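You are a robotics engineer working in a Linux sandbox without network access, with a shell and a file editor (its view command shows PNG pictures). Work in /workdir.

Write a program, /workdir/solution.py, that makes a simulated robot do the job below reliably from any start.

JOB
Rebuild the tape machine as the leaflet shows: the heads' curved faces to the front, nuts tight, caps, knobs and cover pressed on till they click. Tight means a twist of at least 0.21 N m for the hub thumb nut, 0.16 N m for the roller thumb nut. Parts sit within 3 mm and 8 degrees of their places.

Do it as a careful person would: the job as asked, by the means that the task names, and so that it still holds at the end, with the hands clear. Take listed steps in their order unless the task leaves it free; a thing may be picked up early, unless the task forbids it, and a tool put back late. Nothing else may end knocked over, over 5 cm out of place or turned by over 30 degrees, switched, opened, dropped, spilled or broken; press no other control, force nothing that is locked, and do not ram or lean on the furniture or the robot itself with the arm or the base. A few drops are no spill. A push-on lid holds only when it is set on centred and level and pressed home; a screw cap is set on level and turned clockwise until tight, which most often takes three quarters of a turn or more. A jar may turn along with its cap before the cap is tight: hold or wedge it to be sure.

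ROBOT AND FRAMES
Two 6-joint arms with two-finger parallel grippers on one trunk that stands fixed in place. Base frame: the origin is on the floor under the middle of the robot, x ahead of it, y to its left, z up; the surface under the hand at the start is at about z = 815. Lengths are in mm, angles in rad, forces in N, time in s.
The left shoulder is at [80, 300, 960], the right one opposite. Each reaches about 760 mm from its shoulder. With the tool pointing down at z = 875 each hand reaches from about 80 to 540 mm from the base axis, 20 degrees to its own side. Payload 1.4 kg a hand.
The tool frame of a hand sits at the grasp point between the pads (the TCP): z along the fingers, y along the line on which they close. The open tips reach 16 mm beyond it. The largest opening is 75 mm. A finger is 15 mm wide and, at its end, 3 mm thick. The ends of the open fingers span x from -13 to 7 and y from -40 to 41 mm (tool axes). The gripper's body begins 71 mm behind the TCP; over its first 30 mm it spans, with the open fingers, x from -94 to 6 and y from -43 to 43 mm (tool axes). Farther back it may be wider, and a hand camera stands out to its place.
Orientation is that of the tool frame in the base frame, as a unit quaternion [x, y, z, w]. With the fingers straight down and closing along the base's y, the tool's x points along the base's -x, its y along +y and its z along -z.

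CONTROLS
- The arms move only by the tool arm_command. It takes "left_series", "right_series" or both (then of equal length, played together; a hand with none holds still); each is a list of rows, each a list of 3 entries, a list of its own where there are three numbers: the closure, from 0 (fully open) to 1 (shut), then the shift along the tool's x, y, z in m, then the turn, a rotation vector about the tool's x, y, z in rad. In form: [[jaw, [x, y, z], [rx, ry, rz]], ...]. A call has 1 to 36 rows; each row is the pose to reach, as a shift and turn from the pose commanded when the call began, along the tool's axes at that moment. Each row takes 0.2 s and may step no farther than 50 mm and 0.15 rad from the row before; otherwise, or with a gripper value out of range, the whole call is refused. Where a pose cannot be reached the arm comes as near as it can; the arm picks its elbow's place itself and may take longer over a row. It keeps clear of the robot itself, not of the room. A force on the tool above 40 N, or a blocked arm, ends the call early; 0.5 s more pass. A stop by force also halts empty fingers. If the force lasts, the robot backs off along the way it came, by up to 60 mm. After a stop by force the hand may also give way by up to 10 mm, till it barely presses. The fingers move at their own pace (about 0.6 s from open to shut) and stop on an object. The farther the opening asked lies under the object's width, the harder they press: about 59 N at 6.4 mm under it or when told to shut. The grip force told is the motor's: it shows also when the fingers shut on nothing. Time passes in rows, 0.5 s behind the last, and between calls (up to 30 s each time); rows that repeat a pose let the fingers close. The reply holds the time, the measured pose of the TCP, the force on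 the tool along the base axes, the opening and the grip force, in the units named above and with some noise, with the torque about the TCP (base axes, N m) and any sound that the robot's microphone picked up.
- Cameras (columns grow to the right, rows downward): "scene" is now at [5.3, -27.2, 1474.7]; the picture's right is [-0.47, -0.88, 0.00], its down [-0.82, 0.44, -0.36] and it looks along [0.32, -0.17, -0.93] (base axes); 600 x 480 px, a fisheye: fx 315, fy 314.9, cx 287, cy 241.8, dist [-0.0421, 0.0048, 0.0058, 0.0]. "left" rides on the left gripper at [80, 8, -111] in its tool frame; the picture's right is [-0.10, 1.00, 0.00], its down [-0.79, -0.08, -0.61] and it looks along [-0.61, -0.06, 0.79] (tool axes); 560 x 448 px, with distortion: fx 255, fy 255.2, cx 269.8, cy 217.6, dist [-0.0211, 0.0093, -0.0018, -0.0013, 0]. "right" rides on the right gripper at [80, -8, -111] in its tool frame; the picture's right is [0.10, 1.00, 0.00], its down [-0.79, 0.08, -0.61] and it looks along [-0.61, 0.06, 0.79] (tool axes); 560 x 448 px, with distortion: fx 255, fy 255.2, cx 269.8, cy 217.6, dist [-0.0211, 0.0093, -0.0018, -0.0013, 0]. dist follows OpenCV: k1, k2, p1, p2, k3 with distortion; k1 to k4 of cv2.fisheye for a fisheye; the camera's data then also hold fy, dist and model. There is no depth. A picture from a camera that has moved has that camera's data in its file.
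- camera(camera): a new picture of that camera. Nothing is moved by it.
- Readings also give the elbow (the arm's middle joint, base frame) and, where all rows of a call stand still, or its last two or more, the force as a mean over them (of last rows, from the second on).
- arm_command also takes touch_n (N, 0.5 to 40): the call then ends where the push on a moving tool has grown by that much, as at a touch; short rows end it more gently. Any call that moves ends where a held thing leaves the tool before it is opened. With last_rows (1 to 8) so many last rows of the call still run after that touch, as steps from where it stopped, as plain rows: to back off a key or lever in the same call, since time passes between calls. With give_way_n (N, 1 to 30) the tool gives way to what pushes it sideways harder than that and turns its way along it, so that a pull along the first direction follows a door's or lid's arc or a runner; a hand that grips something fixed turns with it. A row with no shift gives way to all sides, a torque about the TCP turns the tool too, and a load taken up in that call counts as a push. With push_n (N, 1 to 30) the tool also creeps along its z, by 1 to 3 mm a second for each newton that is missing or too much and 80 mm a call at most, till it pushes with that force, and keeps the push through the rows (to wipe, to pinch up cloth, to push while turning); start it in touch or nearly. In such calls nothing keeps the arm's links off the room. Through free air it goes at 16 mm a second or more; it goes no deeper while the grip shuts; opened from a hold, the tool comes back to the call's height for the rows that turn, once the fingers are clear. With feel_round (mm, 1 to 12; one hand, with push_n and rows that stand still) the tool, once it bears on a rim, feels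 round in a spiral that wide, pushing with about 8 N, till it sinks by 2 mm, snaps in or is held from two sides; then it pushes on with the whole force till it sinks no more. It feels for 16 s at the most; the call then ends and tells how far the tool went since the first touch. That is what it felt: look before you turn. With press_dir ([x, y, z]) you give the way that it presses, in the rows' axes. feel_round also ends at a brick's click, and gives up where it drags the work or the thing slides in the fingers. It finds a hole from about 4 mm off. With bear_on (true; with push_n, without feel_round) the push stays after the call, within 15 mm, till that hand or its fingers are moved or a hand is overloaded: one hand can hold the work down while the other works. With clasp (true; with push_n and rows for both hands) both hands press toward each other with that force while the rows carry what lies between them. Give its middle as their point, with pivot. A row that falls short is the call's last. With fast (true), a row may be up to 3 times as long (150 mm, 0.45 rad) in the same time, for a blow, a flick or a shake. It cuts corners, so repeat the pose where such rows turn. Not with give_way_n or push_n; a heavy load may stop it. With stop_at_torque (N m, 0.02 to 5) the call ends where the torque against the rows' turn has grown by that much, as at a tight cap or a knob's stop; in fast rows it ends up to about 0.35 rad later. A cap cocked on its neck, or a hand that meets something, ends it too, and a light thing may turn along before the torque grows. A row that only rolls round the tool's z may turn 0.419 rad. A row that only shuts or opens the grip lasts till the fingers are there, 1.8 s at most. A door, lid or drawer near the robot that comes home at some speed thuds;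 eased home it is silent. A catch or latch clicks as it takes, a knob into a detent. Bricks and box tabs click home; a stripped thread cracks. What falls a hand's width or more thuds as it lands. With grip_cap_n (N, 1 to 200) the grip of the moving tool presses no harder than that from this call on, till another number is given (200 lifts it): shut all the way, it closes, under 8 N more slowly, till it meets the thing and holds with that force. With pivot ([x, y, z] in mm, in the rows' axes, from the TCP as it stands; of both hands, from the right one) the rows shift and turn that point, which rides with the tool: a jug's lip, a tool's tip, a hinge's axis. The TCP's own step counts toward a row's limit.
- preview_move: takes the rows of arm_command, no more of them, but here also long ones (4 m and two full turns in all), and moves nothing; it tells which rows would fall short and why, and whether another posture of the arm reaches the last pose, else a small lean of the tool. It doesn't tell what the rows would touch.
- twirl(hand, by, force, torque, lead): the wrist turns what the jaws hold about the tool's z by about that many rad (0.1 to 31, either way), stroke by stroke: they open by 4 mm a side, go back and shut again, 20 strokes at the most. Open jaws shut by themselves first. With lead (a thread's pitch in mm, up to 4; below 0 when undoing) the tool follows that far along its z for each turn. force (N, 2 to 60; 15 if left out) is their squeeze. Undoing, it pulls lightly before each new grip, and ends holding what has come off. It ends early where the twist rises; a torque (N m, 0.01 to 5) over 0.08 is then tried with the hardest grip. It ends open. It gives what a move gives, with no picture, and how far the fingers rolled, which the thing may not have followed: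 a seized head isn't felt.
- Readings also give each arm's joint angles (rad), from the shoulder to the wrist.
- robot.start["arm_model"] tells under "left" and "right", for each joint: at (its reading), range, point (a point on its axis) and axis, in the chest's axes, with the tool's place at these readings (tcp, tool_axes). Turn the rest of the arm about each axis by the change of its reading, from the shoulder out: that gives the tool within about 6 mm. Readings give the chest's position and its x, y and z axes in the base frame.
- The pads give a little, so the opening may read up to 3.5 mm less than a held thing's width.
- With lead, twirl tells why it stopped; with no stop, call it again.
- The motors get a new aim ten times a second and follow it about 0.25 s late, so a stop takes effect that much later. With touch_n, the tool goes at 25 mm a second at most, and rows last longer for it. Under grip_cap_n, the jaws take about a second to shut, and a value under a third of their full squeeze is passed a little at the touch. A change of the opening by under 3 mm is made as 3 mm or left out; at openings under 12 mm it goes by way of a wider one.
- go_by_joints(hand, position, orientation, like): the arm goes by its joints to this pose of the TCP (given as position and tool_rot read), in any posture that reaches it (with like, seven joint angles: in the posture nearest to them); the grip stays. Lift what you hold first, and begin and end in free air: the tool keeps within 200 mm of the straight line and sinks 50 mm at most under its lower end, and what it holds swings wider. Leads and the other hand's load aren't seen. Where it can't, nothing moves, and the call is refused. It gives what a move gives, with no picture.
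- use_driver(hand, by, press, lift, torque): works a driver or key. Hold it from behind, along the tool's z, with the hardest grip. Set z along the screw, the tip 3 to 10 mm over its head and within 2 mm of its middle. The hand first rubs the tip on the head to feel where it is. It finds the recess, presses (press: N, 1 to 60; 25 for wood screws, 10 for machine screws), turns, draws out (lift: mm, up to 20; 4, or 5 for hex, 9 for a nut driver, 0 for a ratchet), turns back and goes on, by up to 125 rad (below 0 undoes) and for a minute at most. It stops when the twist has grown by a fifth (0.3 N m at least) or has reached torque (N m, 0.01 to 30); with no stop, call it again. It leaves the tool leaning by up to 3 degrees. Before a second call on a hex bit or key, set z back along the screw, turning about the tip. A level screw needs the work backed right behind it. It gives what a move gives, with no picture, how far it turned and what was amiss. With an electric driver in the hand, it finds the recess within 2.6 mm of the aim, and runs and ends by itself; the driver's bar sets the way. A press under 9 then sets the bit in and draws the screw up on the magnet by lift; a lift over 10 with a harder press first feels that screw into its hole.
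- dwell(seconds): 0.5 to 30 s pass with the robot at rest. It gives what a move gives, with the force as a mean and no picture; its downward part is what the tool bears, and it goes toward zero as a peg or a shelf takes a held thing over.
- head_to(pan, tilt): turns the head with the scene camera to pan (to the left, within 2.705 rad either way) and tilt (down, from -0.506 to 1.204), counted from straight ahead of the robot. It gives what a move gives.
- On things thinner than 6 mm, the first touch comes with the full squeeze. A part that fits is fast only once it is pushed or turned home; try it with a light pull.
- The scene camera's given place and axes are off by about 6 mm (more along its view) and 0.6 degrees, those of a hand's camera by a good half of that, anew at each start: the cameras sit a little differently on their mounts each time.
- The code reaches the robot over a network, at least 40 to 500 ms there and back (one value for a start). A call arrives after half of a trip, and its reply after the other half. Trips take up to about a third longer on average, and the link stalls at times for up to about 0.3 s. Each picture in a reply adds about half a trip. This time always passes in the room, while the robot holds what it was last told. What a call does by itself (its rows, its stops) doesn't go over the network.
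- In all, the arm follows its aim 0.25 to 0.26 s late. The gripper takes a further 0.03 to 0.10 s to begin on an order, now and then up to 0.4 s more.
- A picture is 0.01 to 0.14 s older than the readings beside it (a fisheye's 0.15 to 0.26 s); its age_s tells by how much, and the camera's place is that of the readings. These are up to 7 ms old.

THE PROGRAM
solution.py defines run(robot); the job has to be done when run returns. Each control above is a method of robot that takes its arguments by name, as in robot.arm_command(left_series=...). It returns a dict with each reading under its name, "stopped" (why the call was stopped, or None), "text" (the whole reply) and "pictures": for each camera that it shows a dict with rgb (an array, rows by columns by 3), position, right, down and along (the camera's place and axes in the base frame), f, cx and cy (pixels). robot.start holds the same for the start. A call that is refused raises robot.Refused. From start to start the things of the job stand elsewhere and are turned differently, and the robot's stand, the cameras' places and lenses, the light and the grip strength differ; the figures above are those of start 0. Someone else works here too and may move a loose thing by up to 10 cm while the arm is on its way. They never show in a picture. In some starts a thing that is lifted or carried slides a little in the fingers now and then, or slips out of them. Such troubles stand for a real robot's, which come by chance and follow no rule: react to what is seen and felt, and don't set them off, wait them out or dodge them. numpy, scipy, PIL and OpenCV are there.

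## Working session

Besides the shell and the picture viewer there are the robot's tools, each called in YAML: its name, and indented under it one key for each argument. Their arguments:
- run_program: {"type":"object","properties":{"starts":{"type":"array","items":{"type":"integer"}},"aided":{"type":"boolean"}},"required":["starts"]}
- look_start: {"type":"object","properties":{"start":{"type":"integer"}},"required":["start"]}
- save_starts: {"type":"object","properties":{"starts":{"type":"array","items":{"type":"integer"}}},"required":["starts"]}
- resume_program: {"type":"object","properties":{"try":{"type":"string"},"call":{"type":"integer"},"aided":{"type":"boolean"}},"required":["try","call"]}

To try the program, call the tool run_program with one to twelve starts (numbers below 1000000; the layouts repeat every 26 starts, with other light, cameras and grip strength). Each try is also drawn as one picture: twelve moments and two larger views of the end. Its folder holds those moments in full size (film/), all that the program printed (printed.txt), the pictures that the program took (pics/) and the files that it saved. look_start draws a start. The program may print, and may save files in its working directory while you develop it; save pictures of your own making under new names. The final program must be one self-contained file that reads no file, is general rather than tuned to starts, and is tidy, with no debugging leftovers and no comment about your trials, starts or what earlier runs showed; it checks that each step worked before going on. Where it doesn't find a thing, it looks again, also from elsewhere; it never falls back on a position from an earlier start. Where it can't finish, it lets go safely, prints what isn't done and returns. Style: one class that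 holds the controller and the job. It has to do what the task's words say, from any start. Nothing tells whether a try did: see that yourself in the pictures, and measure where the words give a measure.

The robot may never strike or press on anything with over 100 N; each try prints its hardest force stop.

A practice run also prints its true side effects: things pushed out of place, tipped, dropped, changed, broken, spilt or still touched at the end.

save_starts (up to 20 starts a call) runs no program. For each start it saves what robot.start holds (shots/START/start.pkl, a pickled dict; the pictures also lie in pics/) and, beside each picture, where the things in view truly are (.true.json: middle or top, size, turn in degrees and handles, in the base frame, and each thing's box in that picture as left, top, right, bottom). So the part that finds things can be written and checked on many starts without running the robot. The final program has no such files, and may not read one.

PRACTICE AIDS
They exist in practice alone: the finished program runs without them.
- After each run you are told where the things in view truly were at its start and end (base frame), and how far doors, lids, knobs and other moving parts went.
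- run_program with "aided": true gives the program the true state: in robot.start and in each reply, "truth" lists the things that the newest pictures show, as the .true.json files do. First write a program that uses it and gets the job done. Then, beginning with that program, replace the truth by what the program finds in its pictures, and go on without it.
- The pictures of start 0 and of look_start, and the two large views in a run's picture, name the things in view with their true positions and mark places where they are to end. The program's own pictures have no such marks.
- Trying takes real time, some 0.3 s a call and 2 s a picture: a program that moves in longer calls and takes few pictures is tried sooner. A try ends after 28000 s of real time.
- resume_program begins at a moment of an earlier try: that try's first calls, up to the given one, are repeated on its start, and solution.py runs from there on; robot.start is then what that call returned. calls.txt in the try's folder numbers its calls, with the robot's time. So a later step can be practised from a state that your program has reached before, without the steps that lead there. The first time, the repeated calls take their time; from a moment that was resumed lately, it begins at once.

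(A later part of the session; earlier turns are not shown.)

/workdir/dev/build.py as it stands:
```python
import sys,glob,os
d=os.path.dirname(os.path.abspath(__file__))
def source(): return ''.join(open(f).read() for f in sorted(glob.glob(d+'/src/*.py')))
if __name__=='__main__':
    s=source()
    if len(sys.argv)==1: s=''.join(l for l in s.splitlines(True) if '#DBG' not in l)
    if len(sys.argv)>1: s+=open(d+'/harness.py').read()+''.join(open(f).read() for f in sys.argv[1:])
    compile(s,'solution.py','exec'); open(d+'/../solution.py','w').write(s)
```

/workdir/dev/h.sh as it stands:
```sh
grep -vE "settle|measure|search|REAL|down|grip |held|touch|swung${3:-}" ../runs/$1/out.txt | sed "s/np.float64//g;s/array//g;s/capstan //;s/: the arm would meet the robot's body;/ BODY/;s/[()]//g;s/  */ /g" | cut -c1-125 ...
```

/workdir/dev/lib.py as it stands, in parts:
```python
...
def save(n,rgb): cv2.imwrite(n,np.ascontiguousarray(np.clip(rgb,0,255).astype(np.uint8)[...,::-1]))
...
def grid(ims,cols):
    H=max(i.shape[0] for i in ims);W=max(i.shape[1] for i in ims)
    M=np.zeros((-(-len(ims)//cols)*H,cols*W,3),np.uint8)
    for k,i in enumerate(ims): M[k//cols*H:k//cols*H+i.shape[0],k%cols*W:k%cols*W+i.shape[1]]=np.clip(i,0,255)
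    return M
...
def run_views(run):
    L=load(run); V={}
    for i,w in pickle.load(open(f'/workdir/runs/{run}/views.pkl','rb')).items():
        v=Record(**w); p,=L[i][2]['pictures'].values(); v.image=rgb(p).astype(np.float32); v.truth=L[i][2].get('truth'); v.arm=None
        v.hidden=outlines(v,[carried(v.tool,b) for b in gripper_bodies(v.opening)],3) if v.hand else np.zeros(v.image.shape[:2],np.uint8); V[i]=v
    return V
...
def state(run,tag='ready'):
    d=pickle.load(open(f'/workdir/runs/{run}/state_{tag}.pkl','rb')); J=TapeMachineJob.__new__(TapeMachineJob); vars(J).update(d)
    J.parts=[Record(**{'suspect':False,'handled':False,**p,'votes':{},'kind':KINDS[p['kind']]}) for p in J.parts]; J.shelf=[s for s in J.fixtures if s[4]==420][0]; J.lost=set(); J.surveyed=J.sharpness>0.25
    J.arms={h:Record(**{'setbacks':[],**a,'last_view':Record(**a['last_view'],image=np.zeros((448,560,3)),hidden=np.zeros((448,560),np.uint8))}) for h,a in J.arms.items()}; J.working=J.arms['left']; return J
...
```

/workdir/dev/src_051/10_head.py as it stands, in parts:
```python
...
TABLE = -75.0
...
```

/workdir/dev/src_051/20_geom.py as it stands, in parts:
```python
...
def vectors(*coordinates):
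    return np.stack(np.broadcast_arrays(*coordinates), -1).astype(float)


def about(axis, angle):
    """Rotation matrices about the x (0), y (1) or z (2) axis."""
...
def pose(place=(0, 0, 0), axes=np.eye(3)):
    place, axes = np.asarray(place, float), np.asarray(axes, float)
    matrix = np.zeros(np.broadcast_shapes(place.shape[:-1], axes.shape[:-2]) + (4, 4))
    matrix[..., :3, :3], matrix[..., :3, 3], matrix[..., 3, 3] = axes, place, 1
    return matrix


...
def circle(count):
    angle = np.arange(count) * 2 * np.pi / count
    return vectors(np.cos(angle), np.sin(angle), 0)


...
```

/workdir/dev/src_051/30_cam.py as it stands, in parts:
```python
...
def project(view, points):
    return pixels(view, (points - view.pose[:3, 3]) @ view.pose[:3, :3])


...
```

run_program:
  starts: [1026,1027,1028,1029,1030,1031,1032,1033,1034,1035,1036,1037]
  aided: true

```text
start 1026: the program ran to its end; ended at 1813 s after 614 calls; force stops 0; side effects: none; picture: runs/051_start1026/film.png
truly, at the start (base frame, mm): reel table middle [493.0, 375.0, 747.0], turned 57.0 degrees; hub adaptor middle [649.0, 175.0, 753.0], turned -111.0 degrees; guide roller middle [629.0, -32.0, 750.0], turned -158.0 degrees; reel table middle [621.0, -342.0, 747.0], turned 124.0 degrees; hub adaptor middle [280.0, -529.0, 753.0], turned -133.0 degrees; guide roller middle [638.0, -131.0, 750.0], turned 64.0 degrees; erase head middle [355.0, 247.0, 751.0], turned -8.0 degrees; record head middle [294.0, 196.0, 751.0], turned -146.0 degrees; playback head middle [391.0, 181.0, 751.0], turned -129.0 degrees; capstan sleeve middle [497.0, 175.0, 752.0], turned -121.0 degrees; pinch roller middle [263.0, -261.0, 750.0], turned 117.0 degrees; hub thumb nut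 middle [566.0, 143.0, 748.0], turned -102.0 degrees; roller cap middle [355.0, 334.0, 747.0], turned -33.0 degrees; level knob middle [488.0, 256.0, 750.0], turned -88.0 degrees; hub thumb nut middle [529.0, -336.0, 748.0], turned -5.0 degrees; roller cap middle [385.0, -479.0, 747.0], turned -136.0 degrees
truly, at the end (base frame, mm): reel table middle [480.0, 37.0, 822.0], turned 12.0 degrees; hub adaptor middle [480.0, 37.0, 842.0], turned -134.0 degrees; guide roller middle [380.0, 77.0, 825.0], turned -120.0 degrees; reel table middle [480.0, -193.0, 822.0], turned 147.0 degrees; hub adaptor middle [480.0, -193.0, 842.0], turned -65.0 degrees; guide roller middle [380.0, -233.0, 825.0], turned 114.0 degrees; erase head middle [383.0, -44.0, 831.0], turned -93.0 degrees; pinch roller middle [359.0, -172.0, 825.0], turned 69.0 degrees; hub thumb nut middle [480.0, 37.0, 863.0], turned 20.0 degrees; roller cap middle [380.0, -233.0, 843.0], turned -116.0 degrees; level knob middle [327.0, 47.0, 827.0], turned -124.0 degrees; hub thumb nut middle [480.0, -193.0, 863.0], turned -15.0 degrees; roller cap middle [380.0, 77.0, 843.0], turned -39.0 degrees; level knob middle [327.0, -8.0, 827.0], turned -15.0 degrees; head cover middle [385.0, -78.0, 832.0], turned 90.0 degrees; roller thumb nut middle [359.0, -172.0, 843.0], turned -35.0 degrees

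start 1027: the program ran to its end; ended at 1218 s after 480 calls; force stops 0; side effects: none; picture: runs/051_start1027/film.png
truly, at the start (base frame, mm): reel table middle [724.0, 388.0, 747.0], turned 163.0 degrees; hub adaptor middle [271.0, 533.0, 753.0], turned -53.0 degrees; guide roller middle [249.0, 211.0, 750.0], turned 110.0 degrees; reel table middle [628.0, -258.0, 747.0], turned -72.0 degrees; hub adaptor middle [495.0, -254.0, 753.0], turned 9.0 degrees; guide roller middle [574.0, -186.0, 750.0], turned 71.0 degrees; erase head middle [249.0, 331.0, 751.0], turned -104.0 degrees; record head middle [356.0, 445.0, 751.0], turned -127.0 degrees; playback head middle [326.0, 362.0, 751.0], turned -143.0 degrees; capstan sleeve middle [270.0, 422.0, 752.0], turned 77.0 degrees; pinch roller middle [282.0, 50.0, 750.0], turned -105.0 degrees; hub thumb nut middle [433.0, 404.0, 748.0], turned -109.0 degrees; roller cap middle [480.0, 531.0, 747.0], turned -82.0 degrees; level knob middle [429.0, 497.0, 750.0], turned -100.0 degrees; hub thumb nut middle [480.0, -181.0, 748.0], turned -77.0 degrees; roller cap middle [364.0, -220.0, 747.0], turned -31.0 degrees
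truly, at the end (base frame, mm): reel table middle [480.0, 237.0, 822.0], turned 154.0 degrees; hub adaptor middle [480.0, 237.0, 842.0], turned -128.0 degrees; guide roller middle [380.0, 277.0, 825.0], turned 177.0 degrees; reel table middle [480.0, 7.0, 822.0], turned -42.0 degrees; hub adaptor middle [480.0, 7.0, 842.0], turned 39.0 degrees; guide roller middle [380.0, -33.0, 825.0], turned 100.0 degrees; capstan sleeve middle [397.0, 34.0, 827.0], turned 24.0 degrees; pinch roller middle [359.0, 29.0, 825.0], turned 82.0 degrees; hub thumb nut middle [480.0, 237.0, 863.0], turned -140.0 degrees; roller cap middle [380.0, 277.0, 843.0], turned -143.0 degrees; level knob middle [327.0, 247.0, 827.0], turned -137.0 degrees; hub thumb nut middle [480.0, 7.0, 863.0], turned -75.0 degrees; roller cap middle [380.0, -33.0, 843.0], turned -1.0 degrees; level knob middle [327.0, 192.0, 827.0], turned -25.0 degrees; head cover middle [385.0, 122.0, 832.0], turned -90.0 degrees; roller thumb nut middle [359.0, 28.0, 843.0], turned -86.0 degrees

start 1028: the program ran to its end; ended at 1410 s after 494 calls; force stops 0; side effects: none; picture: runs/051_start1028/film.png
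truly, at the start (base frame, mm): reel table middle [701.0, 257.0, 747.0], turned 85.0 degrees; hub adaptor middle [401.0, 534.0, 753.0], turned -30.0 degrees; guide roller middle [382.0, 372.0, 750.0], turned 127.0 degrees; reel table middle [650.0, -159.0, 747.0], turned -112.0 degrees; hub adaptor middle [476.0, -487.0, 753.0], turned 9.0 degrees; guide roller middle [598.0, -334.0, 750.0], turned -125.0 degrees; erase head middle [457.0, 385.0, 751.0], turned -72.0 degrees; record head middle [302.0, 265.0, 751.0], turned -78.0 degrees; playback head middle [435.0, 300.0, 751.0], turned -73.0 degrees; capstan sleeve middle [391.0, 300.0, 752.0], turned 21.0 degrees; pinch roller middle [313.0, -4.0, 750.0], turned -124.0 degrees; hub thumb nut middle [524.0, 307.0, 748.0], turned 69.0 degrees; roller cap middle [610.0, 449.0, 747.0], turned -121.0 degrees; level knob middle [423.0, 463.0, 750.0], turned -55.0 degrees; hub thumb nut middle [538.0, -240.0, 748.0], turned -110.0 degrees; roller cap middle [465.0, -229.0, 747.0], turned -37.0 degrees
truly, at the end (base frame, mm): reel table middle [530.0, 137.0, 822.0], turned 61.0 degrees; hub adaptor middle [530.0, 137.0, 842.0], turned -91.0 degrees; guide roller middle [430.0, 177.0, 825.0], turned 96.0 degrees; reel table middle [530.0, -93.0, 822.0], turned -103.0 degrees; hub adaptor middle [530.0, -93.0, 842.0], turned 54.0 degrees; guide roller middle [430.0, -133.0, 825.0], turned -103.0 degrees; capstan sleeve middle [447.0, -66.0, 827.0], turned 6.0 degrees; pinch roller middle [409.0, -72.0, 825.0], turned 114.0 degrees; hub thumb nut middle [530.0, 137.0, 863.0], turned 39.0 degrees; roller cap middle [430.0, 177.0, 843.0], turned -152.0 degrees; level knob middle [377.0, 147.0, 827.0], turned -98.0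 degrees; hub thumb nut middle [530.0, -93.0, 863.0], turned -105.0 degrees; roller cap middle [430.0, -133.0, 843.0], turned 23.0 degrees; level knob middle [377.0, 92.0, 827.0], turned 40.0 degrees; head cover middle [435.0, 22.0, 832.0], turned 90.0 degrees; roller thumb nut middle [409.0, -72.0, 843.0], turned -66.0 degrees
truly, parts that move: tape machine deck rewind key slides from 0 (shut) to 2 (open) mm: -0 at the start, -0 to -0 on the way, -0 at the end

start 1029: the program ran to its end; ended at 1461 s after 507 calls; force stops 0; side effects: none; picture: runs/051_start1029/film.png
truly, at the start (base frame, mm): reel table middle [597.0, 113.0, 747.0], turned -162.0 degrees; hub adaptor middle [362.0, 515.0, 753.0], turned -156.0 degrees; guide roller middle [297.0, 415.0, 750.0], turned -66.0 degrees; reel table middle [614.0, -218.0, 747.0], turned 154.0 degrees; hub adaptor middle [473.0, -475.0, 753.0], turned -14.0 degrees; guide roller middle [516.0, -273.0, 750.0], turned 100.0 degrees; erase head middle [359.0, 345.0, 751.0], turned 26.0 degrees; record head middle [294.0, 296.0, 751.0], turned -57.0 degrees; playback head middle [261.0, 152.0, 751.0], turned -169.0 degrees; pinch roller middle [280.0, -68.0, 750.0], turned -24.0 degrees; hub thumb nut middle [524.0, 299.0, 748.0], turned -116.0 degrees; roller cap middle [505.0, 364.0, 747.0], turned -62.0 degrees; level knob middle [470.0, 284.0, 750.0], turned 88.0 degrees; hub thumb nut middle [418.0, -222.0, 748.0], turned -124.0 degrees; roller cap middle [349.0, -419.0, 747.0], turned -61.0 degrees; level knob middle [260.0, -362.0, 750.0], turned -64.0 degrees
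truly, at the end (base frame, mm): reel table middle [480.0, 137.0, 822.0], turned 167.0 degrees; hub adaptor middle [480.0, 137.0, 842.0], turned 143.0 degrees; guide roller middle [380.0, 177.0, 825.0], turned -36.0 degrees; reel table middle [479.0, -93.0, 822.0], turned 176.0 degrees; hub adaptor middle [480.0, -93.0, 842.0], turned 38.0 degrees; guide roller middle [380.0, -133.0, 825.0], turned 123.0 degrees; capstan sleeve middle [397.0, -66.0, 827.0], turned -42.0 degrees; pinch roller middle [359.0, -72.0, 825.0], turned 15.0 degrees; hub thumb nut middle [480.0, 137.0, 863.0], turned -144.0 degrees; roller cap middle [380.0, 177.0, 843.0], turned -94.0 degrees; level knob middle [327.0, 147.0, 827.0], turned 58.0 degrees; hub thumb nut middle [480.0, -93.0, 863.0], turned 170.0 degrees; roller cap middle [380.0, -133.0, 843.0], turned -8.0 degrees; level knob middle [327.0, 92.0, 827.0], turned 40.0 degrees; head cover middle [385.0, 22.0, 832.0], turned -90.0 degrees; roller thumb nut middle [359.0, -72.0, 843.0], turned 152.0 degrees

start 1030: the program ran to its end; ended at 1252 s after 478 calls; force stops 0; side effects: none; picture: runs/051_start1030/film.png
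truly, at the start (base frame, mm): reel table middle [727.0, 194.0, 747.0], turned 107.0 degrees; hub adaptor middle [644.0, 387.0, 753.0], turned -50.0 degrees; guide roller middle [544.0, 228.0, 750.0], turned 36.0 degrees; reel table middle [665.0, -542.0, 747.0], turned 11.0 degrees; hub adaptor middle [381.0, -253.0, 753.0], turned -173.0 degrees; guide roller middle [345.0, -406.0, 750.0], turned -53.0 degrees; erase head middle [407.0, 195.0, 751.0], turned -59.0 degrees; record head middle [377.0, 120.0, 751.0], turned -61.0 degrees; playback head middle [464.0, 125.0, 751.0], turned -48.0 degrees; capstan sleeve middle [489.0, 356.0, 752.0], turned -12.0 degrees; pinch roller middle [389.0, -547.0, 750.0], turned 160.0 degrees; hub thumb nut middle [584.0, 164.0, 748.0], turned -91.0 degrees; roller cap middle [430.0, 289.0, 747.0], turned -66.0 degrees; level knob middle [410.0, 243.0, 750.0], turned 4.0 degrees; hub thumb nut middle [621.0, -373.0, 748.0], turned -88.0 degrees; roller cap middle [570.0, -455.0, 747.0], turned -81.0 degrees
truly, at the end (base frame, mm): reel table middle [580.0, -13.0, 822.0], turned 73.0 degrees; hub adaptor middle [580.0, -13.0, 842.0], turned -95.0 degrees; guide roller middle [480.0, 27.0, 825.0], turned 13.0 degrees; reel table middle [580.0, -243.0, 822.0], turned 43.0 degrees; hub adaptor middle [580.0, -243.0, 842.0], turned -160.0 degrees; guide roller middle [480.0, -283.0, 825.0], turned -32.0 degrees; erase head middle [482.0, -95.0, 831.0], turned -90.0 degrees; pinch roller middle [459.0, -222.0, 825.0], turned -155.0 degrees; hub thumb nut middle [580.0, -13.0, 863.0], turned -123.0 degrees; roller cap middle [480.0, 27.0, 843.0], turned -96.0 degrees; level knob middle [427.0, -3.0, 827.0], turned -28.0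 degrees; hub thumb nut middle [580.0, -243.0, 863.0], turned -131.0 degrees; roller cap middle [480.0, -283.0, 843.0], turned -58.0 degrees; level knob middle [427.0, -58.0, 827.0], turned -1.0 degrees; head cover middle [485.0, -128.0, 832.0], turned 90.0 degrees; roller thumb nut middle [459.0, -222.0, 843.0], turned -29.0 degrees

start 1031: the program ran to its end; ended at 1385 s after 499 calls; force stops 0; side effects: none; picture: runs/051_start1031/film.png
truly, at the start (base frame, mm): reel table middle [656.0, 255.0, 747.0], turned -16.0 degrees; hub adaptor middle [343.0, 573.0, 753.0], turned 75.0 degrees; guide roller middle [469.0, 640.0, 750.0], turned -107.0 degrees; reel table middle [615.0, -159.0, 747.0], turned 132.0 degrees; hub adaptor middle [347.0, -389.0, 753.0], turned 112.0 degrees; guide roller middle [656.0, -279.0, 750.0], turned 16.0 degrees; erase head middle [352.0, 446.0, 751.0], turned 14.0 degrees; record head middle [428.0, 465.0, 751.0], turned -109.0 degrees; playback head middle [400.0, 396.0, 751.0], turned -110.0 degrees; capstan sleeve middle [311.0, 325.0, 752.0], turned 117.0 degrees; pinch roller middle [591.0, -332.0, 750.0], turned -114.0 degrees; hub thumb nut middle [508.0, 406.0, 748.0], turned -72.0 degrees; roller cap middle [404.0, 522.0, 747.0], turned -79.0 degrees; level knob middle [307.0, 496.0, 750.0], turned -118.0 degrees; hub thumb nut middle [419.0, -158.0, 748.0], turned -90.0 degrees; roller cap middle [437.0, -268.0, 747.0], turned -107.0 degrees
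truly, at the end (base frame, mm): reel table middle [530.0, 237.0, 822.0], turned -31.0 degrees; hub adaptor middle [531.0, 237.0, 842.0], turned -102.0 degrees; guide roller middle [431.0, 276.0, 825.0], turned -147.0 degrees; reel table middle [529.0, 7.0, 822.0], turned 147.0 degrees; hub adaptor middle [530.0, 7.0, 842.0], turned 165.0 degrees; guide roller middle [430.0, -33.0, 825.0], turned 54.0 degrees; erase head middle [432.0, 156.0, 831.0], turned -90.0 degrees; capstan sleeve middle [447.0, 34.0, 827.0], turned 124.0 degrees; pinch roller middle [409.0, 28.0, 825.0], turned -69.0 degrees; hub thumb nut middle [530.0, 237.0, 863.0], turned -103.0 degrees; roller cap middle [430.0, 277.0, 843.0], turned -116.0 degrees; level knob middle [377.0, 247.0, 827.0], turned -164.0 degrees; hub thumb nut middle [530.0, 7.0, 863.0], turned -95.0 degrees; roller cap middle [430.0, -33.0, 843.0], turned -76.0 degrees; level knob middle [377.0, 192.0, 827.0], turned -64.0 degrees; head cover middle [435.0, 122.0, 832.0], turned -90.0 degrees

start 1032: the program ran to its end; ended at 1381 s after 560 calls; force stops 0; side effects: none; picture: runs/051_start1032/film.png
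truly, at the start (base frame, mm): reel table middle [628.0, 219.0, 747.0], turned 68.0 degrees; hub adaptor middle [656.0, 367.0, 753.0], turned 44.0 degrees; reel table middle [636.0, 74.0, 747.0], turned 148.0 degrees; hub adaptor middle [624.0, -377.0, 753.0], turned -13.0 degrees; guide roller middle [482.0, -322.0, 750.0], turned -170.0 degrees; erase head middle [283.0, 387.0, 751.0], turned 165.0 degrees; record head middle [259.0, 261.0, 751.0], turned 101.0 degrees; playback head middle [388.0, 304.0, 751.0], turned -98.0 degrees; capstan sleeve middle [548.0, 549.0, 752.0], turned 8.0 degrees; pinch roller middle [396.0, -397.0, 750.0], turned 32.0 degrees; hub thumb nut middle [496.0, 367.0, 748.0], turned -11.0 degrees; roller cap middle [443.0, 432.0, 747.0], turned -118.0 degrees; level knob middle [341.0, 375.0, 750.0], turned 17.0 degrees; hub thumb nut middle [504.0, -179.0, 748.0], turned -53.0 degrees; level knob middle [370.0, -256.0, 750.0], turned -84.0 degrees; head cover middle [281.0, -218.0, 757.0], turned -73.0 degrees
truly, at the end (base frame, mm): reel table middle [481.0, 187.0, 822.0], turned 106.0 degrees; hub adaptor middle [480.0, 187.0, 842.0], turned 22.0 degrees; guide roller middle [380.0, 227.0, 825.0], turned -161.0 degrees; reel table middle [480.0, -43.0, 822.0], turned -167.0 degrees; hub adaptor middle [480.0, -44.0, 842.0], turned 32.0 degrees; guide roller middle [380.0, -83.0, 825.0], turned -132.0 degrees; capstan sleeve middle [397.0, -16.0, 827.0], turned -45.0 degrees; pinch roller middle [359.0, -22.0, 825.0], turned 4.0 degrees; hub thumb nut middle [480.0, 187.0, 863.0], turned -48.0 degrees; roller cap middle [380.0, 227.0, 843.0], turned -149.0 degrees; level knob middle [327.0, 197.0, 827.0], turned -21.0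 degrees; hub thumb nut middle [480.0, -43.0, 863.0], turned -113.0 degrees; roller cap middle [380.0, -83.0, 843.0], turned 141.0 degrees; level knob middle [327.0, 142.0, 827.0], turned -30.0 degrees; head cover middle [385.0, 72.0, 832.0], turned -90.0 degrees; roller thumb nut middle [359.0, -22.0, 843.0], turned 26.0 degrees

start 1033: the program ran to its end; ended at 1756 s after 677 calls; force stops 0; side effects: none; picture: runs/051_start1033/film.png
truly, at the start (base frame, mm): reel table middle [648.0, 383.0, 747.0], turned -49.0 degrees; hub adaptor middle [492.0, 577.0, 753.0], turned 0.0 degrees; guide roller middle [417.0, 688.0, 750.0], turned 16.0 degrees; reel table middle [655.0, 70.0, 747.0], turned 64.0 degrees; hub adaptor middle [315.0, 98.0, 753.0], turned -153.0 degrees; guide roller middle [334.0, -174.0, 750.0], turned 141.0 degrees; erase head middle [422.0, 534.0, 751.0], turned -116.0 degrees; record head middle [319.0, 529.0, 751.0], turned -75.0 degrees; playback head middle [348.0, 461.0, 751.0], turned 159.0 degrees; capstan sleeve middle [304.0, 617.0, 752.0], turned 147.0 degrees; hub thumb nut middle [570.0, 461.0, 748.0], turned -115.0 degrees; level knob middle [364.0, 581.0, 750.0], turned -71.0 degrees; hub thumb nut middle [584.0, -75.0, 748.0], turned -125.0 degrees; roller cap middle [570.0, -147.0, 747.0], turned -53.0 degrees; level knob middle [430.0, -175.0, 750.0], turned -92.0 degrees; head cover middle [367.0, -97.0, 757.0], turned -164.0 degrees
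truly, at the end (base frame, mm): reel table middle [530.0, 337.0, 822.0], turned -67.0 degrees; hub adaptor middle [530.0, 337.0, 842.0], turned -32.0 degrees; guide roller middle [430.0, 377.0, 825.0], turned -22.0 degrees; reel table middle [530.0, 107.0, 822.0], turned 74.0 degrees; hub adaptor middle [530.0, 107.0, 842.0], turned -176.0 degrees; guide roller middle [430.0, 67.0, 825.0], turned 163.0 degrees; capstan sleeve middle [447.0, 134.0, 827.0], turned 72.0 degrees; pinch roller middle [409.0, 128.0, 825.0], turned 35.0 degrees; hub thumb nut middle [530.0, 337.0, 863.0], turned 8.0 degrees; roller cap middle [430.0, 377.0, 843.0], turned -141.0 degrees; level knob middle [377.0, 347.0, 827.0], turned -101.0 degrees; hub thumb nut middle [530.0, 107.0, 863.0], turned -134.0 degrees; roller cap middle [430.0, 67.0, 843.0], turned -25.0 degrees; level knob middle [377.0, 292.0, 827.0], turned -47.0 degrees; head cover middle [435.0, 222.0, 832.0], turned 90.0 degrees; roller thumb nut middle [409.0, 128.0, 843.0], turned -66.0 degrees
truly, parts that move: tape machine deck rewind key slides from 0 (shut) to 2 (open) mm: -0 at the start, -0 to -0 on the way, -0 at the end; tape machine deck record key slides from 0 (shut) to 2 (open) mm: -0 at the start, -0 to -0 on the way, -0 at the end

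start 1034: the program ran to its end; ended at 1311 s after 476 calls; force stops 0; side effects: none; picture: runs/051_start1034/film.png
truly, at the start (base frame, mm): reel table middle [449.0, 352.0, 747.0], turned -121.0 degrees; hub adaptor middle [250.0, 394.0, 753.0], turned -87.0 degrees; guide roller middle [521.0, 272.0, 750.0], turned 83.0 degrees; reel table middle [573.0, -385.0, 747.0], turned 176.0 degrees; hub adaptor middle [219.0, -436.0, 753.0], turned 94.0 degrees; guide roller middle [557.0, -206.0, 750.0], turned -67.0 degrees; erase head middle [263.0, 292.0, 751.0], turned -111.0 degrees; record head middle [294.0, 188.0, 751.0], turned -116.0 degrees; playback head middle [232.0, 210.0, 751.0], turned -169.0 degrees; capstan sleeve middle [388.0, 457.0, 752.0], turned -116.0 degrees; pinch roller middle [396.0, -506.0, 750.0], turned 153.0 degrees; hub thumb nut middle [313.0, 273.0, 748.0], turned -102.0 degrees; roller cap middle [373.0, 390.0, 747.0], turned -84.0 degrees; level knob middle [410.0, 284.0, 750.0], turned 15.0 degrees; hub thumb nut middle [495.0, -275.0, 748.0], turned -128.0 degrees; roller cap middle [496.0, -437.0, 747.0], turned -87.0 degrees
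truly, at the end (base frame, mm): reel table middle [430.0, 87.0, 822.0], turned -159.0 degrees; hub adaptor middle [430.0, 87.0, 842.0], turned 149.0 degrees; guide roller middle [330.0, 127.0, 825.0], turned 53.0 degrees; reel table middle [430.0, -142.0, 822.0], turned -146.0 degrees; hub adaptor middle [430.0, -143.0, 842.0], turned 109.0 degrees; guide roller middle [330.0, -183.0, 825.0], turned -67.0 degrees; erase head middle [332.0, 6.0, 831.0], turned -90.0 degrees; pinch roller middle [309.0, -122.0, 825.0], turned -148.0 degrees; hub thumb nut middle [430.0, 87.0, 863.0], turned -142.0 degrees; roller cap middle [330.0, 127.0, 843.0], turned -129.0 degrees; level knob middle [277.0, 97.0, 827.0], turned -23.0 degrees; hub thumb nut middle [430.0, -143.0, 863.0], turned -82.0 degrees; roller cap middle [330.0, -183.0, 843.0], turned -50.0 degrees; level knob middle [277.0, 42.0, 827.0], turned -39.0 degrees; head cover middle [335.0, -28.0, 832.0], turned 90.0 degrees; roller thumb nut middle [309.0, -122.0, 843.0], turned -32.0 degrees

start 1035: the program ran to its end; ended at 1273 s after 474 calls; force stops 0; side effects: none; picture: runs/051_start1035/film.png
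truly, at the start (base frame, mm): reel table middle [504.0, 239.0, 747.0], turned 118.0 degrees; hub adaptor middle [287.0, 164.0, 753.0], turned 31.0 degrees; guide roller middle [480.0, 12.0, 750.0], turned -44.0 degrees; reel table middle [606.0, -545.0, 747.0], turned 113.0 degrees; guide roller middle [309.0, -602.0, 750.0], turned -58.0 degrees; erase head middle [306.0, 90.0, 751.0], turned 155.0 degrees; record head middle [422.0, 106.0, 751.0], turned -106.0 degrees; playback head middle [323.0, -5.0, 751.0], turned -88.0 degrees; capstan sleeve middle [294.0, -195.0, 752.0], turned 80.0 degrees; pinch roller middle [389.0, -479.0, 750.0], turned -113.0 degrees; hub thumb nut middle [600.0, -59.0, 748.0], turned 82.0 degrees; roller cap middle [420.0, 235.0, 747.0], turned -72.0 degrees; level knob middle [389.0, 180.0, 750.0], turned -107.0 degrees; hub thumb nut middle [519.0, -477.0, 748.0], turned -109.0 degrees; roller cap middle [346.0, -689.0, 747.0], turned -118.0 degrees; level knob middle [277.0, -661.0, 750.0], turned 98.0 degrees
truly, at the end (base frame, mm): reel table middle [480.0, -113.0, 822.0], turned 81.0 degrees; hub adaptor middle [480.0, -113.0, 842.0], turned -6.0 degrees; guide roller middle [379.0, -73.0, 825.0], turned -7.0 degrees; reel table middle [480.0, -343.0, 822.0], turned 127.0 degrees; hub adaptor middle [480.0, -343.0, 842.0], turned -106.0 degrees; guide roller middle [380.0, -383.0, 825.0], turned -21.0 degrees; erase head middle [382.0, -194.0, 831.0], turned -92.0 degrees; pinch roller middle [358.0, -322.0, 825.0], turned -68.0 degrees; hub thumb nut middle [480.0, -343.0, 863.0], turned 65.0 degrees; roller cap middle [380.0, -73.0, 843.0], turned -109.0 degrees; level knob middle [327.0, -103.0, 827.0], turned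 -144.0 degrees; hub thumb nut middle [480.0, -113.0, 863.0], turned -39.0 degrees; roller cap middle [380.0, -383.0, 843.0], turned -73.0 degrees; level knob middle [327.0, -158.0, 827.0], turned -171.0 degrees; head cover middle [385.0, -228.0, 832.0], turned 90.0 degrees; roller thumb nut middle [359.0, -322.0, 843.0], turned -80.0 degrees

start 1036: the program ran to its end; ended at 1223 s after 479 calls; force stops 0; side effects: none; picture: runs/051_start1036/film.png
truly, at the start (base frame, mm): reel table middle [546.0, 498.0, 747.0], turned -174.0 degrees; hub adaptor middle [643.0, 337.0, 753.0], turned -148.0 degrees; guide roller middle [272.0, 483.0, 750.0], turned 43.0 degrees; reel table middle [646.0, -220.0, 747.0], turned -82.0 degrees; hub adaptor middle [509.0, -206.0, 753.0], turned -82.0 degrees; guide roller middle [376.0, -382.0, 750.0], turned -112.0 degrees; erase head middle [370.0, 384.0, 751.0], turned 72.0 degrees; record head middle [286.0, 310.0, 751.0], turned -67.0 degrees; playback head middle [337.0, 315.0, 751.0], turned -99.0 degrees; capstan sleeve middle [246.0, 244.0, 752.0], turned 95.0 degrees; pinch roller middle [608.0, -74.0, 750.0], turned 30.0 degrees; hub thumb nut middle [564.0, 303.0, 748.0], turned -99.0 degrees; roller cap middle [430.0, 504.0, 747.0], turned -125.0 degrees; level knob middle [336.0, 450.0, 750.0], turned -123.0 degrees; hub thumb nut middle [450.0, -183.0, 748.0], turned -89.0 degrees; roller cap middle [304.0, -248.0, 747.0], turned -119.0 degrees
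truly, at the end (base frame, mm): reel table middle [480.0, 187.0, 822.0], turned 149.0 degrees; hub adaptor middle [480.0, 187.0, 842.0], turned -171.0 degrees; guide roller middle [380.0, 227.0, 825.0], turned -10.0 degrees; reel table middle [480.0, -43.0, 822.0], turned -59.0 degrees; hub adaptor middle [480.0, -43.0, 842.0], turned -68.0 degrees; guide roller middle [380.0, -83.0, 825.0], turned -60.0 degrees; capstan sleeve middle [397.0, -16.0, 827.0], turned 138.0 degrees; pinch roller middle [359.0, -22.0, 825.0], turned 44.0 degrees; hub thumb nut middle [480.0, 187.0, 863.0], turned -155.0 degrees; roller cap middle [380.0, 227.0, 843.0], turned -172.0 degrees; level knob middle [327.0, 197.0, 827.0], turned -175.0 degrees; hub thumb nut middle [480.0, -43.0, 863.0], turned -83.0 degrees; roller cap middle [380.0, -83.0, 843.0], turned -96.0 degrees; level knob middle [327.0, 142.0, 827.0], turned 61.0 degrees; head cover middle [385.0, 72.0, 832.0], turned -90.0 degrees; roller thumb nut middle [359.0, -22.0, 843.0], turned -168.0 degrees

start 1037: the program ran to its end; ended at 1999 s after 672 calls; force stops 0; side effects: none; picture: runs/051_start1037/film.png
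truly, at the start (base frame, mm): reel table middle [364.0, 139.0, 747.0], turned 111.0 degrees; hub adaptor middle [372.0, 255.0, 753.0], turned -168.0 degrees; guide roller middle [796.0, 403.0, 750.0], turned -179.0 degrees; reel table middle [711.0, 91.0, 747.0], turned 130.0 degrees; hub adaptor middle [385.0, -363.0, 753.0], turned -63.0 degrees; guide roller middle [549.0, -385.0, 750.0], turned -14.0 degrees; erase head middle [359.0, 395.0, 751.0], turned -86.0 degrees; record head middle [374.0, 346.0, 751.0], turned -106.0 degrees; playback head middle [466.0, 358.0, 751.0], turned -71.0 degrees; capstan sleeve middle [441.0, 280.0, 752.0], turned -172.0 degrees; pinch roller middle [709.0, -417.0, 750.0], turned 149.0 degrees; hub thumb nut middle [545.0, 390.0, 748.0], turned -63.0 degrees; roller cap middle [609.0, 349.0, 747.0], turned -154.0 degrees; level knob middle [422.0, 469.0, 750.0], turned -15.0 degrees; hub thumb nut middle [634.0, -197.0, 748.0], turned -118.0 degrees; roller cap middle [510.0, -307.0, 747.0], turned 19.0 degrees
truly, at the end (base frame, mm): reel table middle [580.0, -44.0, 822.0], turned 119.0 degrees; hub adaptor middle [580.0, 187.0, 842.0], turned -176.0 degrees; guide roller middle [480.0, 227.0, 825.0], turned 170.0 degrees; reel table middle [580.0, 187.0, 822.0], turned 114.0 degrees; hub adaptor middle [580.0, -43.0, 842.0], turned -26.0 degrees; guide roller middle [480.0, -83.0, 825.0], turned 17.0 degrees; capstan sleeve middle [497.0, -16.0, 827.0], turned 101.0 degrees; pinch roller middle [459.0, -22.0, 825.0], turned 171.0 degrees; hub thumb nut middle [580.0, 187.0, 863.0], turned -107.0 degrees; roller cap middle [480.0, 227.0, 843.0], turned -171.0 degrees; level knob middle [427.0, 197.0, 827.0], turned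 -52.0 degrees; hub thumb nut middle [580.0, -43.0, 863.0], turned -111.0 degrees; roller cap middle [480.0, -83.0, 843.0], turned 40.0 degrees; level knob middle [427.0, 142.0, 827.0], turned -39.0 degrees; head cover middle [485.0, 72.0, 832.0], turned 90.0 degrees; roller thumb nut middle [459.0, -22.0, 843.0], turned 41.0 degrees
```

```bash
cd /workdir/dev; for s in $(seq 1026 1037); do echo "--- $s $(tail -1 ../runs/051_start$s/calls.txt)"; grep -E "TROUBLE|changed|SHORT|FAILED" ../runs/051_start$s/out.txt | sed "s/np.float64//g;s/array//g" | cut -c1-120 | head -12; done; grep -n "def machine_solids" -B6 -A22 src/40_models.py; grep -l "key slides" -r ../runs/*/printed.txt | head
```

```text
--- 1026 614 1813.1 s camera
  changed pinch roller [-161. -182.]
  TROUBLE 443.0 no hand could take hold of the pinch roller
  changed guide roller [206.  50.]
  TROUBLE 941.2 the roller cap did not go onto its post
  TROUBLE 1211.6 no hand could take hold of the reel table
  TROUBLE 1252.4 no hand could take hold of the reel table
--- 1027 480 1217.6 s camera
  changed reel table [-56. 362.]
--- 1028 494 1410.0 s camera
  changed playback head [-41. 282.]
  TROUBLE 429.8 the roller thumb nut did not go onto its post
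--- 1029 507 1460.9 s camera
  changed erase head [-66. 322.]
  changed erase head [-62. 330.]
  changed record head [-126.  284.]
  changed guide roller [-126.  400.]
--- 1030 478 1252.1 s camera
--- 1031 499 1384.5 s camera
--- 1032 560 1381.3 s camera
  TROUBLE 237.3 stopped in row 11 (right hand): the held thing left the tool; the commanded pose is now the measured one
  TROUBLE 737.1 stopped in row 9 (left hand): the held thing left the tool; the commanded pose is now the measured one
--- 1033 677 1756.0 s camera
  TROUBLE 352.8 the head cover did not come down behind the reel table
  TROUBLE 370.7 the head cover did not come down behind the reel table
  TROUBLE 398.7 the head cover did not come down behind the reel table
  changed record head [-155.  308.]
  changed playback head [-127.  239.]
  TROUBLE 594.1 the playback head did not go onto its post
--- 1034 476 1311.1 s camera
  changed record head [-81. 216.]
--- 1035 474 1273.1 s camera
  changed playback head [-103.  223.]
--- 1036 479 1222.8 s camera
  changed record head [-139.  238.]
  changed pinch roller [  79. -359.]
--- 1037 672 1998.5 s camera
  TROUBLE 627.0 stopped in row 10 (left hand): the held thing left the tool; the commanded pose is now the measured one
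48-    return first_hits(eye, unit(points - eye), solids, margin) > np.linalg.norm(points - eye, axis=-1) - slack
49-
50-
51-TABS = [block(130, y, 11, 16, TABLE, TABLE + 4) for y in (120, -120)]   # they fix the case to the table
52-
53-
54:def machine_solids():
55-    """The case, its keys, the head plate, the meters, the tabs and the posts."""
56-    return ([block(0, 0, 125, 200, TABLE, 1), block(-126, -93, 5, 63, -36, -24), block(-40, 0, 17, 50, 0, 4),
57-             block(60, 0, 17.5, 57.5, 0, 4), *TABS]
58-            + [cylinder(*place, radius, 0, height) for places, radius, height in POSTS for place in places])
59-
60-
61-def part_solids(kind, frame):
62-    x, y, z = frame[:3, 3]
63-    if kind.box:
64-        return [block(x, y, *kind.box, z, z + kind.height, heading_of(frame))]
65-    return [cylinder(x, y, kind.radius, z, z + kind.height)]
66-
67-
68-def part_hull(kind):
69-    """Points round a part's foot and top."""
70-    if kind.box:
71-        steps = np.linspace(-1, 1, 11)
72-        rim = np.vstack([vectors(*pair, 0) for s in (1, -1) for pair in ((steps, s), (s, steps))]) * (*kind.box, 0)
73-    else:
74-        rim = circle(20) * kind.radius
75-    return np.vstack([rim, rim + kind.height * UP])
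76-
```

```bash
cd /workdir/dev; grep -E "^==|TROUBLE|changed|READY|search|pushed" ../runs/051_start1026/out.txt | sed "s/np.float64//g;s/array//g;s/[()]//g;s/  */ /g" | cut -c1-170 | head -90; sed -n 130,250p src/75_rake.py
```

```text
== aside reel table 96.3 30 [-239. 53.] 'left', 11.8, 13.5, [ 0., 380., -75.]
 search ['roller cap'] 0 5620
 search ['roller cap'] 1 7354
 search ['roller cap'] 2 5833
 search ['roller cap'] 3 4225
 search ['roller cap'] 4 8860
 search ['roller cap'] 5 8537
 search ['roller cap'] 6 8478
 search ['roller cap'] 7 10623
 search ['roller cap'] 8 9162
 search ['roller cap'] 9 11236
 search ['roller cap'] 10 9531
READY 246.3 12 EXTRA pinch roller[-160 -182]; EXTRA head cover[-253 -239]; EXTRA head cover[-235 -162]; EXTRA capstan sleeve[-224 64]; EXTRA head cover[-230 -55]; EXTRA h
== erase head 246.3 70 [-69. 325.] True 'left', 0.0, 0.1, 'pitch', 0.1, ''
== record head 297.3 91 [-131. 275.] True 'left', 0.1, 4.8, 'pitch', 0.3, ''
== playback head 351.7 114 [-35. 259.] True 'left', 2.6, 3.8, 'pitch', 0.3, ''
== pinch roller 384.1 128 [-160. -183.] False 'right', 8.4, 11.6, 'pitch', 0.7, ''
 changed pinch roller [-161. -182.]
== pinch roller 422.2 137 [-161. -182.] True None
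 TROUBLE 443.0 no hand could take hold of the pinch roller
== pinch roller 444.9 143 [-162. -182.] True 'right', 10.0, 14.8, 'pitch', 0.7, ''
== capstan sleeve 488.1 158 [ 72. 254.] True 'left', 0.3, 2.5, 'pitch', 0.6, ''
== roller thumb nut 532.6 176 [ -37. -346.] True 'right', 0.0, 0.0, 'pitch', 0.0, ''
== head cover 728.9 233 [-134. -281.] True 'right', 0.1, 0.3, 'pitch', -0.1, ''
== guide roller 778.4 256 [213. -52.] True 'right', 3.5, 4.7, 'pitch', -0.5, ''
== guide roller 815.1 271 [206. 50.] True 'right', 1.1, 8.8, 'pitch', 0.8, ''
 changed guide roller [206. 50.]
== guide roller 867.7 287 [157. -19.] True 'right', 6.5, 7.4, 'pitch', 0.3, 'blind'
== roller cap 908.5 303 [ -38. -401.] True 'right', 0.2, 1.6, 'pitch', 0.1, ''
 TROUBLE 941.2 the roller cap did not go onto its post
== roller cap 965.0 330 [-62. 95.] True 'left', 0.8, 0.8, 'pitch', 0.0, ''
== roller cap 1012.6 350 [-70. 413.] True 'left', 0.7, 6.3, 'pitch', 0.7, ''
== reel table 1084.7 380 [ 70. 454.] True 'left', 0.3, 1.2, 'pitch', 0.3, ''
== reel table [-1 0 0] 1165.2 411 [-252. 284.] True None
== push reel table 1179.5 413 [-252. 284.] None
== push reel table 1179.5 413 [-252. 284.] None
== push reel table 1179.5 413 [-252. 284.] None
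== push reel table 1179.5 413 [-252. 284.] None
== push reel table 1179.5 413 [-252. 284.] None
== push reel table 1179.5 413 [-252. 284.] None
== push reel table 1179.5 413 [-252. 284.] None
 TROUBLE 1211.6 no hand could take hold of the reel table
== reel table [-1 0 0] 1213.4 417 [-252. 284.] True None
== push reel table 1220.3 419 [-252. 284.] None
== push reel table 1220.3 419 [-252. 284.] None
== push reel table 1220.3 419 [-252. 284.] None
== push reel table 1220.3 419 [-252. 284.] None
== push reel table 1220.3 419 [-252. 284.] None
== push reel table 1220.3 419 [-252. 284.] None
== push reel table 1220.3 419 [-252. 284.] None
 TROUBLE 1252.4 no hand could take hold of the reel table
== reel table 1254.2 423 [ 196. -265.] True 'right', 0.4, 1.4, 'pitch', 0.4, ''
== hub adaptor 1294.2 441 [-142. -451.] True 'right', 0.0, 0.0, 'pitch', 0.1, ''
== hub adaptor 1326.5 455 [222. 252.] True 'left', 0.3, 2.3, 'pitch', 0.6, ''
== hub thumb nut 1385.4 480 [139. 223.] True 'left', 0.6, 1.1, 'pitch', -0.3, ''
== hub thumb nut 1575.1 533 [ 104. -257.] True 'right', 0.0, 0.1, 'pitch', 0.0, ''
== level knob 1729.1 575 [ 4. -282.] True 'right', 0.2, 0.2, 'pitch', 0.0, ''
== level knob 1762.4 592 [ 62. 334.] True 'left', 0.2, 0.2, 'pitch', 0.0, ''
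        view = self.look(arm)
        self.check_hold(view)
        self.observe(view)
        start = pose((part.pose - planned)[:3, 3]) @ push.frame @ inverse(cover.in_hand)
        if part not in self.parts or np.linalg.norm((start - push.frame @ push.hold)[:3, 3]) > 4 + push.gap + 3 * push.narrow:
            return
        start = self.lower_rake(arm, self.sidestep(arm, start, part.misses), push)
        lowered = start is not None
        part.misses = 0 if lowered else part.misses + 1
        for length in np.linspace(0, push.length + RAKE_LEAD, 2 + int(push.length / 40)) if lowered else ():
            self.shift(arm, pose(push.way * length) @ start, 10)
            part.pose = pose(push.way * max((self.tool(arm) - start)[:3, 3] @ push.way - RAKE_LEAD, 0)) @ planned
            say('  pushed',round(length),(pose(push.way*length)@start-self.tool(arm))[:3,3],arm.force) #DBG
            if self.distance_to(arm, pose(push.way * length) @ start) > 14:
                break
        self.move_straight(arm, pose(12 * UP - 5 * lowered * push.way) @ self.relaxed(arm), 10, wait=False)
        if push.narrow:
            self.move_straight(arm, raised(self.aimed(arm), push.rise * lowered + 1), 15, wait=False)
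            self.move_straight(arm, off_shelf @ self.aimed(arm), 10, wait=False)
        part.sharpness = 0.0
        view = self.look_at(part, arm)
        self.measure_held(view, cover)
        self.observe(view)
        say('  now',part in self.parts,part.kind.name,part.pose[:2,3].round(),self.check(part)) #DBG
        if not lowered:
            raise Trouble(f"the head cover did not come down behind the {part.kind.name}")
        if np.linalg.norm((part.pose - planned)[:3, 3]) > 25:
            part.failures = 0

    def set_aside(self, part, **options):
        """Move a part to a waiting place."""
        picks = self.picks(part.kind, part.pose, self.solids(without=part))
        plan = self.relay_move(part, picks, pose(SEATS[part.kind.name][0]), **options)
        say('== aside',part.kind.name,self.robot.t,len(self.robot.log),part.pose[:2,3].round(),plan.pick and (plan.pick.arm.hand,round(plan.pick.cost,1),round(plan.cost,1),plan.frame[:3,3])) #DBG
        if plan.pick is None:
            self.mistrust(part)
            raise Trouble(f"no hand can take hold of the {part.kind.name}")
        if self.approach(part, plan.pick):
            self.pick_up(part, plan.pick)
            self.put_down(plan.pick.arm, plan.frame)

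    def neighbours(self, part, reach):
        """The other loose parts within some reach of a part, the nearest first."""
        def gap(other):
            return np.linalg.norm((other.pose - part.pose)[:3, 3])

        return sorted((other for other in self.parts if other is not part and other.in_hand is None and other.seat is None
                       and gap(other) < reach), key=gap)

    def make_room(self, part):
        """Set aside the nearest of a part's neighbours that is easily gripped.  Returns whether there is one."""
        for other in self.neighbours(part, 135):
            if self.picks(other.kind, other.pose, self.solids(without=other), 14):
                if self.holder():
                    self.stow(self.holder(), panel=False)
                self.set_aside(other, panel=False, keep_free=[cylinder(*part.pose[:2, 3], 170, TABLE, TABLE + 10)])
                return True
        return False

    def bring_out(self, part):
        """Make one move toward having an awkward part in the open."""
        holder = self.holder()
        if self.in_doubt(part):
            self.examine(part)
            return
        if part.sharpness < 0.6:
            view = self.look_at(part)
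            if part in self.observe(view) and view.located:
                self.measure(view, part, 4.0)
            part.sharpness = max(part.sharpness, 0.6)
            return
        if not holder and part.failures < 2 and self.picks(part.kind, part.pose, self.solids(without=part), 14):
            self.set_aside(part, panel=False)
            return
        if not holder and not part.failures and self.by_shelf(part) and self.make_room(part):
            return
        if self.wanted(COVER) and not self.loose_parts(COVER):
            self.take_stock(COVER)
        push = part.kind.upright is not COVER and self.loose_parts(COVER) and self.best_push(part)
        say('== push',part.kind.name,self.robot.t,len(self.robot.log),part.pose[:2,3].round(),push and (push.arm.hand,pitch_of(push.hold).round(2),push.ready,push.way[:2],push.length,round(push.score),push.gap.round(1),push.frame[:3,1].round(2))) #DBG
        if push and push.ready:
            self.push_part(part, push)
        elif push and push.arm is holder:
            self.regrip(holder, -1, [pitch_of(push.hold) + QUARTER], list(carried(push.hold, PAD[None])[0]))
        elif push:
            self.take_rake(push.arm)
        else:
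            part.failures += 1
            for other in self.neighbours(part, 80):
                self.mistrust(other)
            if part.failures > 1:
                self.make_room(part)

    def clear_awkward_parts(self):
        """Bring every part that no hand could take well at its turn into the open."""
        for _ in range(60):
            parts = [part for kind in KINDS.values() for part in self.loose_parts(kind)[:self.wanted(kind)]
                     if not part.handy and part.in_hand is None and part.seat is None and part.failures < 7]
            for part in parts:
                part.handy = bool(self.picks(part.kind, part.pose, self.solids_at_turn(part), HANDY_COST))
            part = min((part for part in parts if not part.handy), key=lambda part: part.failures, default=None)
            try:
                if part:
                    self.bring_out(part)
                elif any(len(self.loose_parts(kind)) < self.wanted(kind) for kind in KINDS.values()):
                    self.take_stock(*KINDS.values())
                else:
                    break
            except MISHAPS as trouble:
                say('  TROUBLE',self.robot.t,trouble if isinstance(trouble,Trouble) else traceback.format_exc()) #DBG
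                if not part:
                    break
                part.failures += 1
                self.recover(trouble, keep=COVER)
        self.recover(None, panel=False)
```

```bash
cd /workdir/dev; export OMP_NUM_THREADS=1; cat > t140.py <<'E'
from lib import *
import sys
run=sys.argv[1]; V=run_views(run); J=state(run); print(np.round(J.table,2), np.round(J.shelf,2)); ims=[]
ids=[int(a) for a in sys.argv[2:]] or [i for i in sorted(V) if V[i].fisheye][1:4]
for i in ids:
    v=V[i]; im=np.ascontiguousarray(v.image.astype(np.uint8)); x,y,yaw,d,w=J.table[:5]
    t=np.linspace(-1,1,200); P=np.vstack([vectors(*p,0) for s in (1,-1) for p in ((t*d,s*w),(s*d,t*w))])@about(2,yaw).T+(x,y,TABLE)
    for p in project(v,P): cv2.circle(im,(int(p[0]),int(p[1])),0,(255,0,255),1)
    for q in J.parts:
        p=project(v,q.pose[None,:3,3])[0]; cv2.circle(im,(int(p[0]),int(p[1])),6,(255,255,0),1)
    cv2.putText(im,str(i),(4,16),0,.6,(255,255,0),2); ims.append(im)
save('m.png',grid(ims,3))
E
python3 t140.py 051_start1026; grep READY ../runs/05[01]*/out.txt ../runs/049*/out.txt | awk '{n=gsub(/EXTRA/,""); printf "%s:%d ", substr($1,9,14), n}'
```

```text
[ 120.    -2.5   -0.   370.   667.5    0.  -175.   -75. ] [-401.37   72.5    -0.    163.    420.      0.    -37.     40.  ]
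050_start1012/:0 050_start1013/:4 050_start1014/:0 050_start1015/:2 050_start1016/:3 050_start1017/:0 050_start1018/:0 050_start1019/:2 050_start1020/:2 050_start1021/:0 050_start1023/:3 050_start1025/:3 051_start1026/:11 051_start1027/:0 051_start1028/:2 051_start1029/:1 051_start1030/:1 051_start1031/:2 051_start1032/:1 051_start1033/:3 051_start1034/:0 051_start1035/:2 051_start1036/:0 051_start1037/:3 049_start1000/:0 049_start1001/:0 049_start1002/:2 049_start1003/:0 049_start1004/:0 049_start1005/:2 049_start1006/:1 049_start1007/:3 049_start1008/:0 049_start1009/:2 049_start1011/:4 049_start334/o:0 
```

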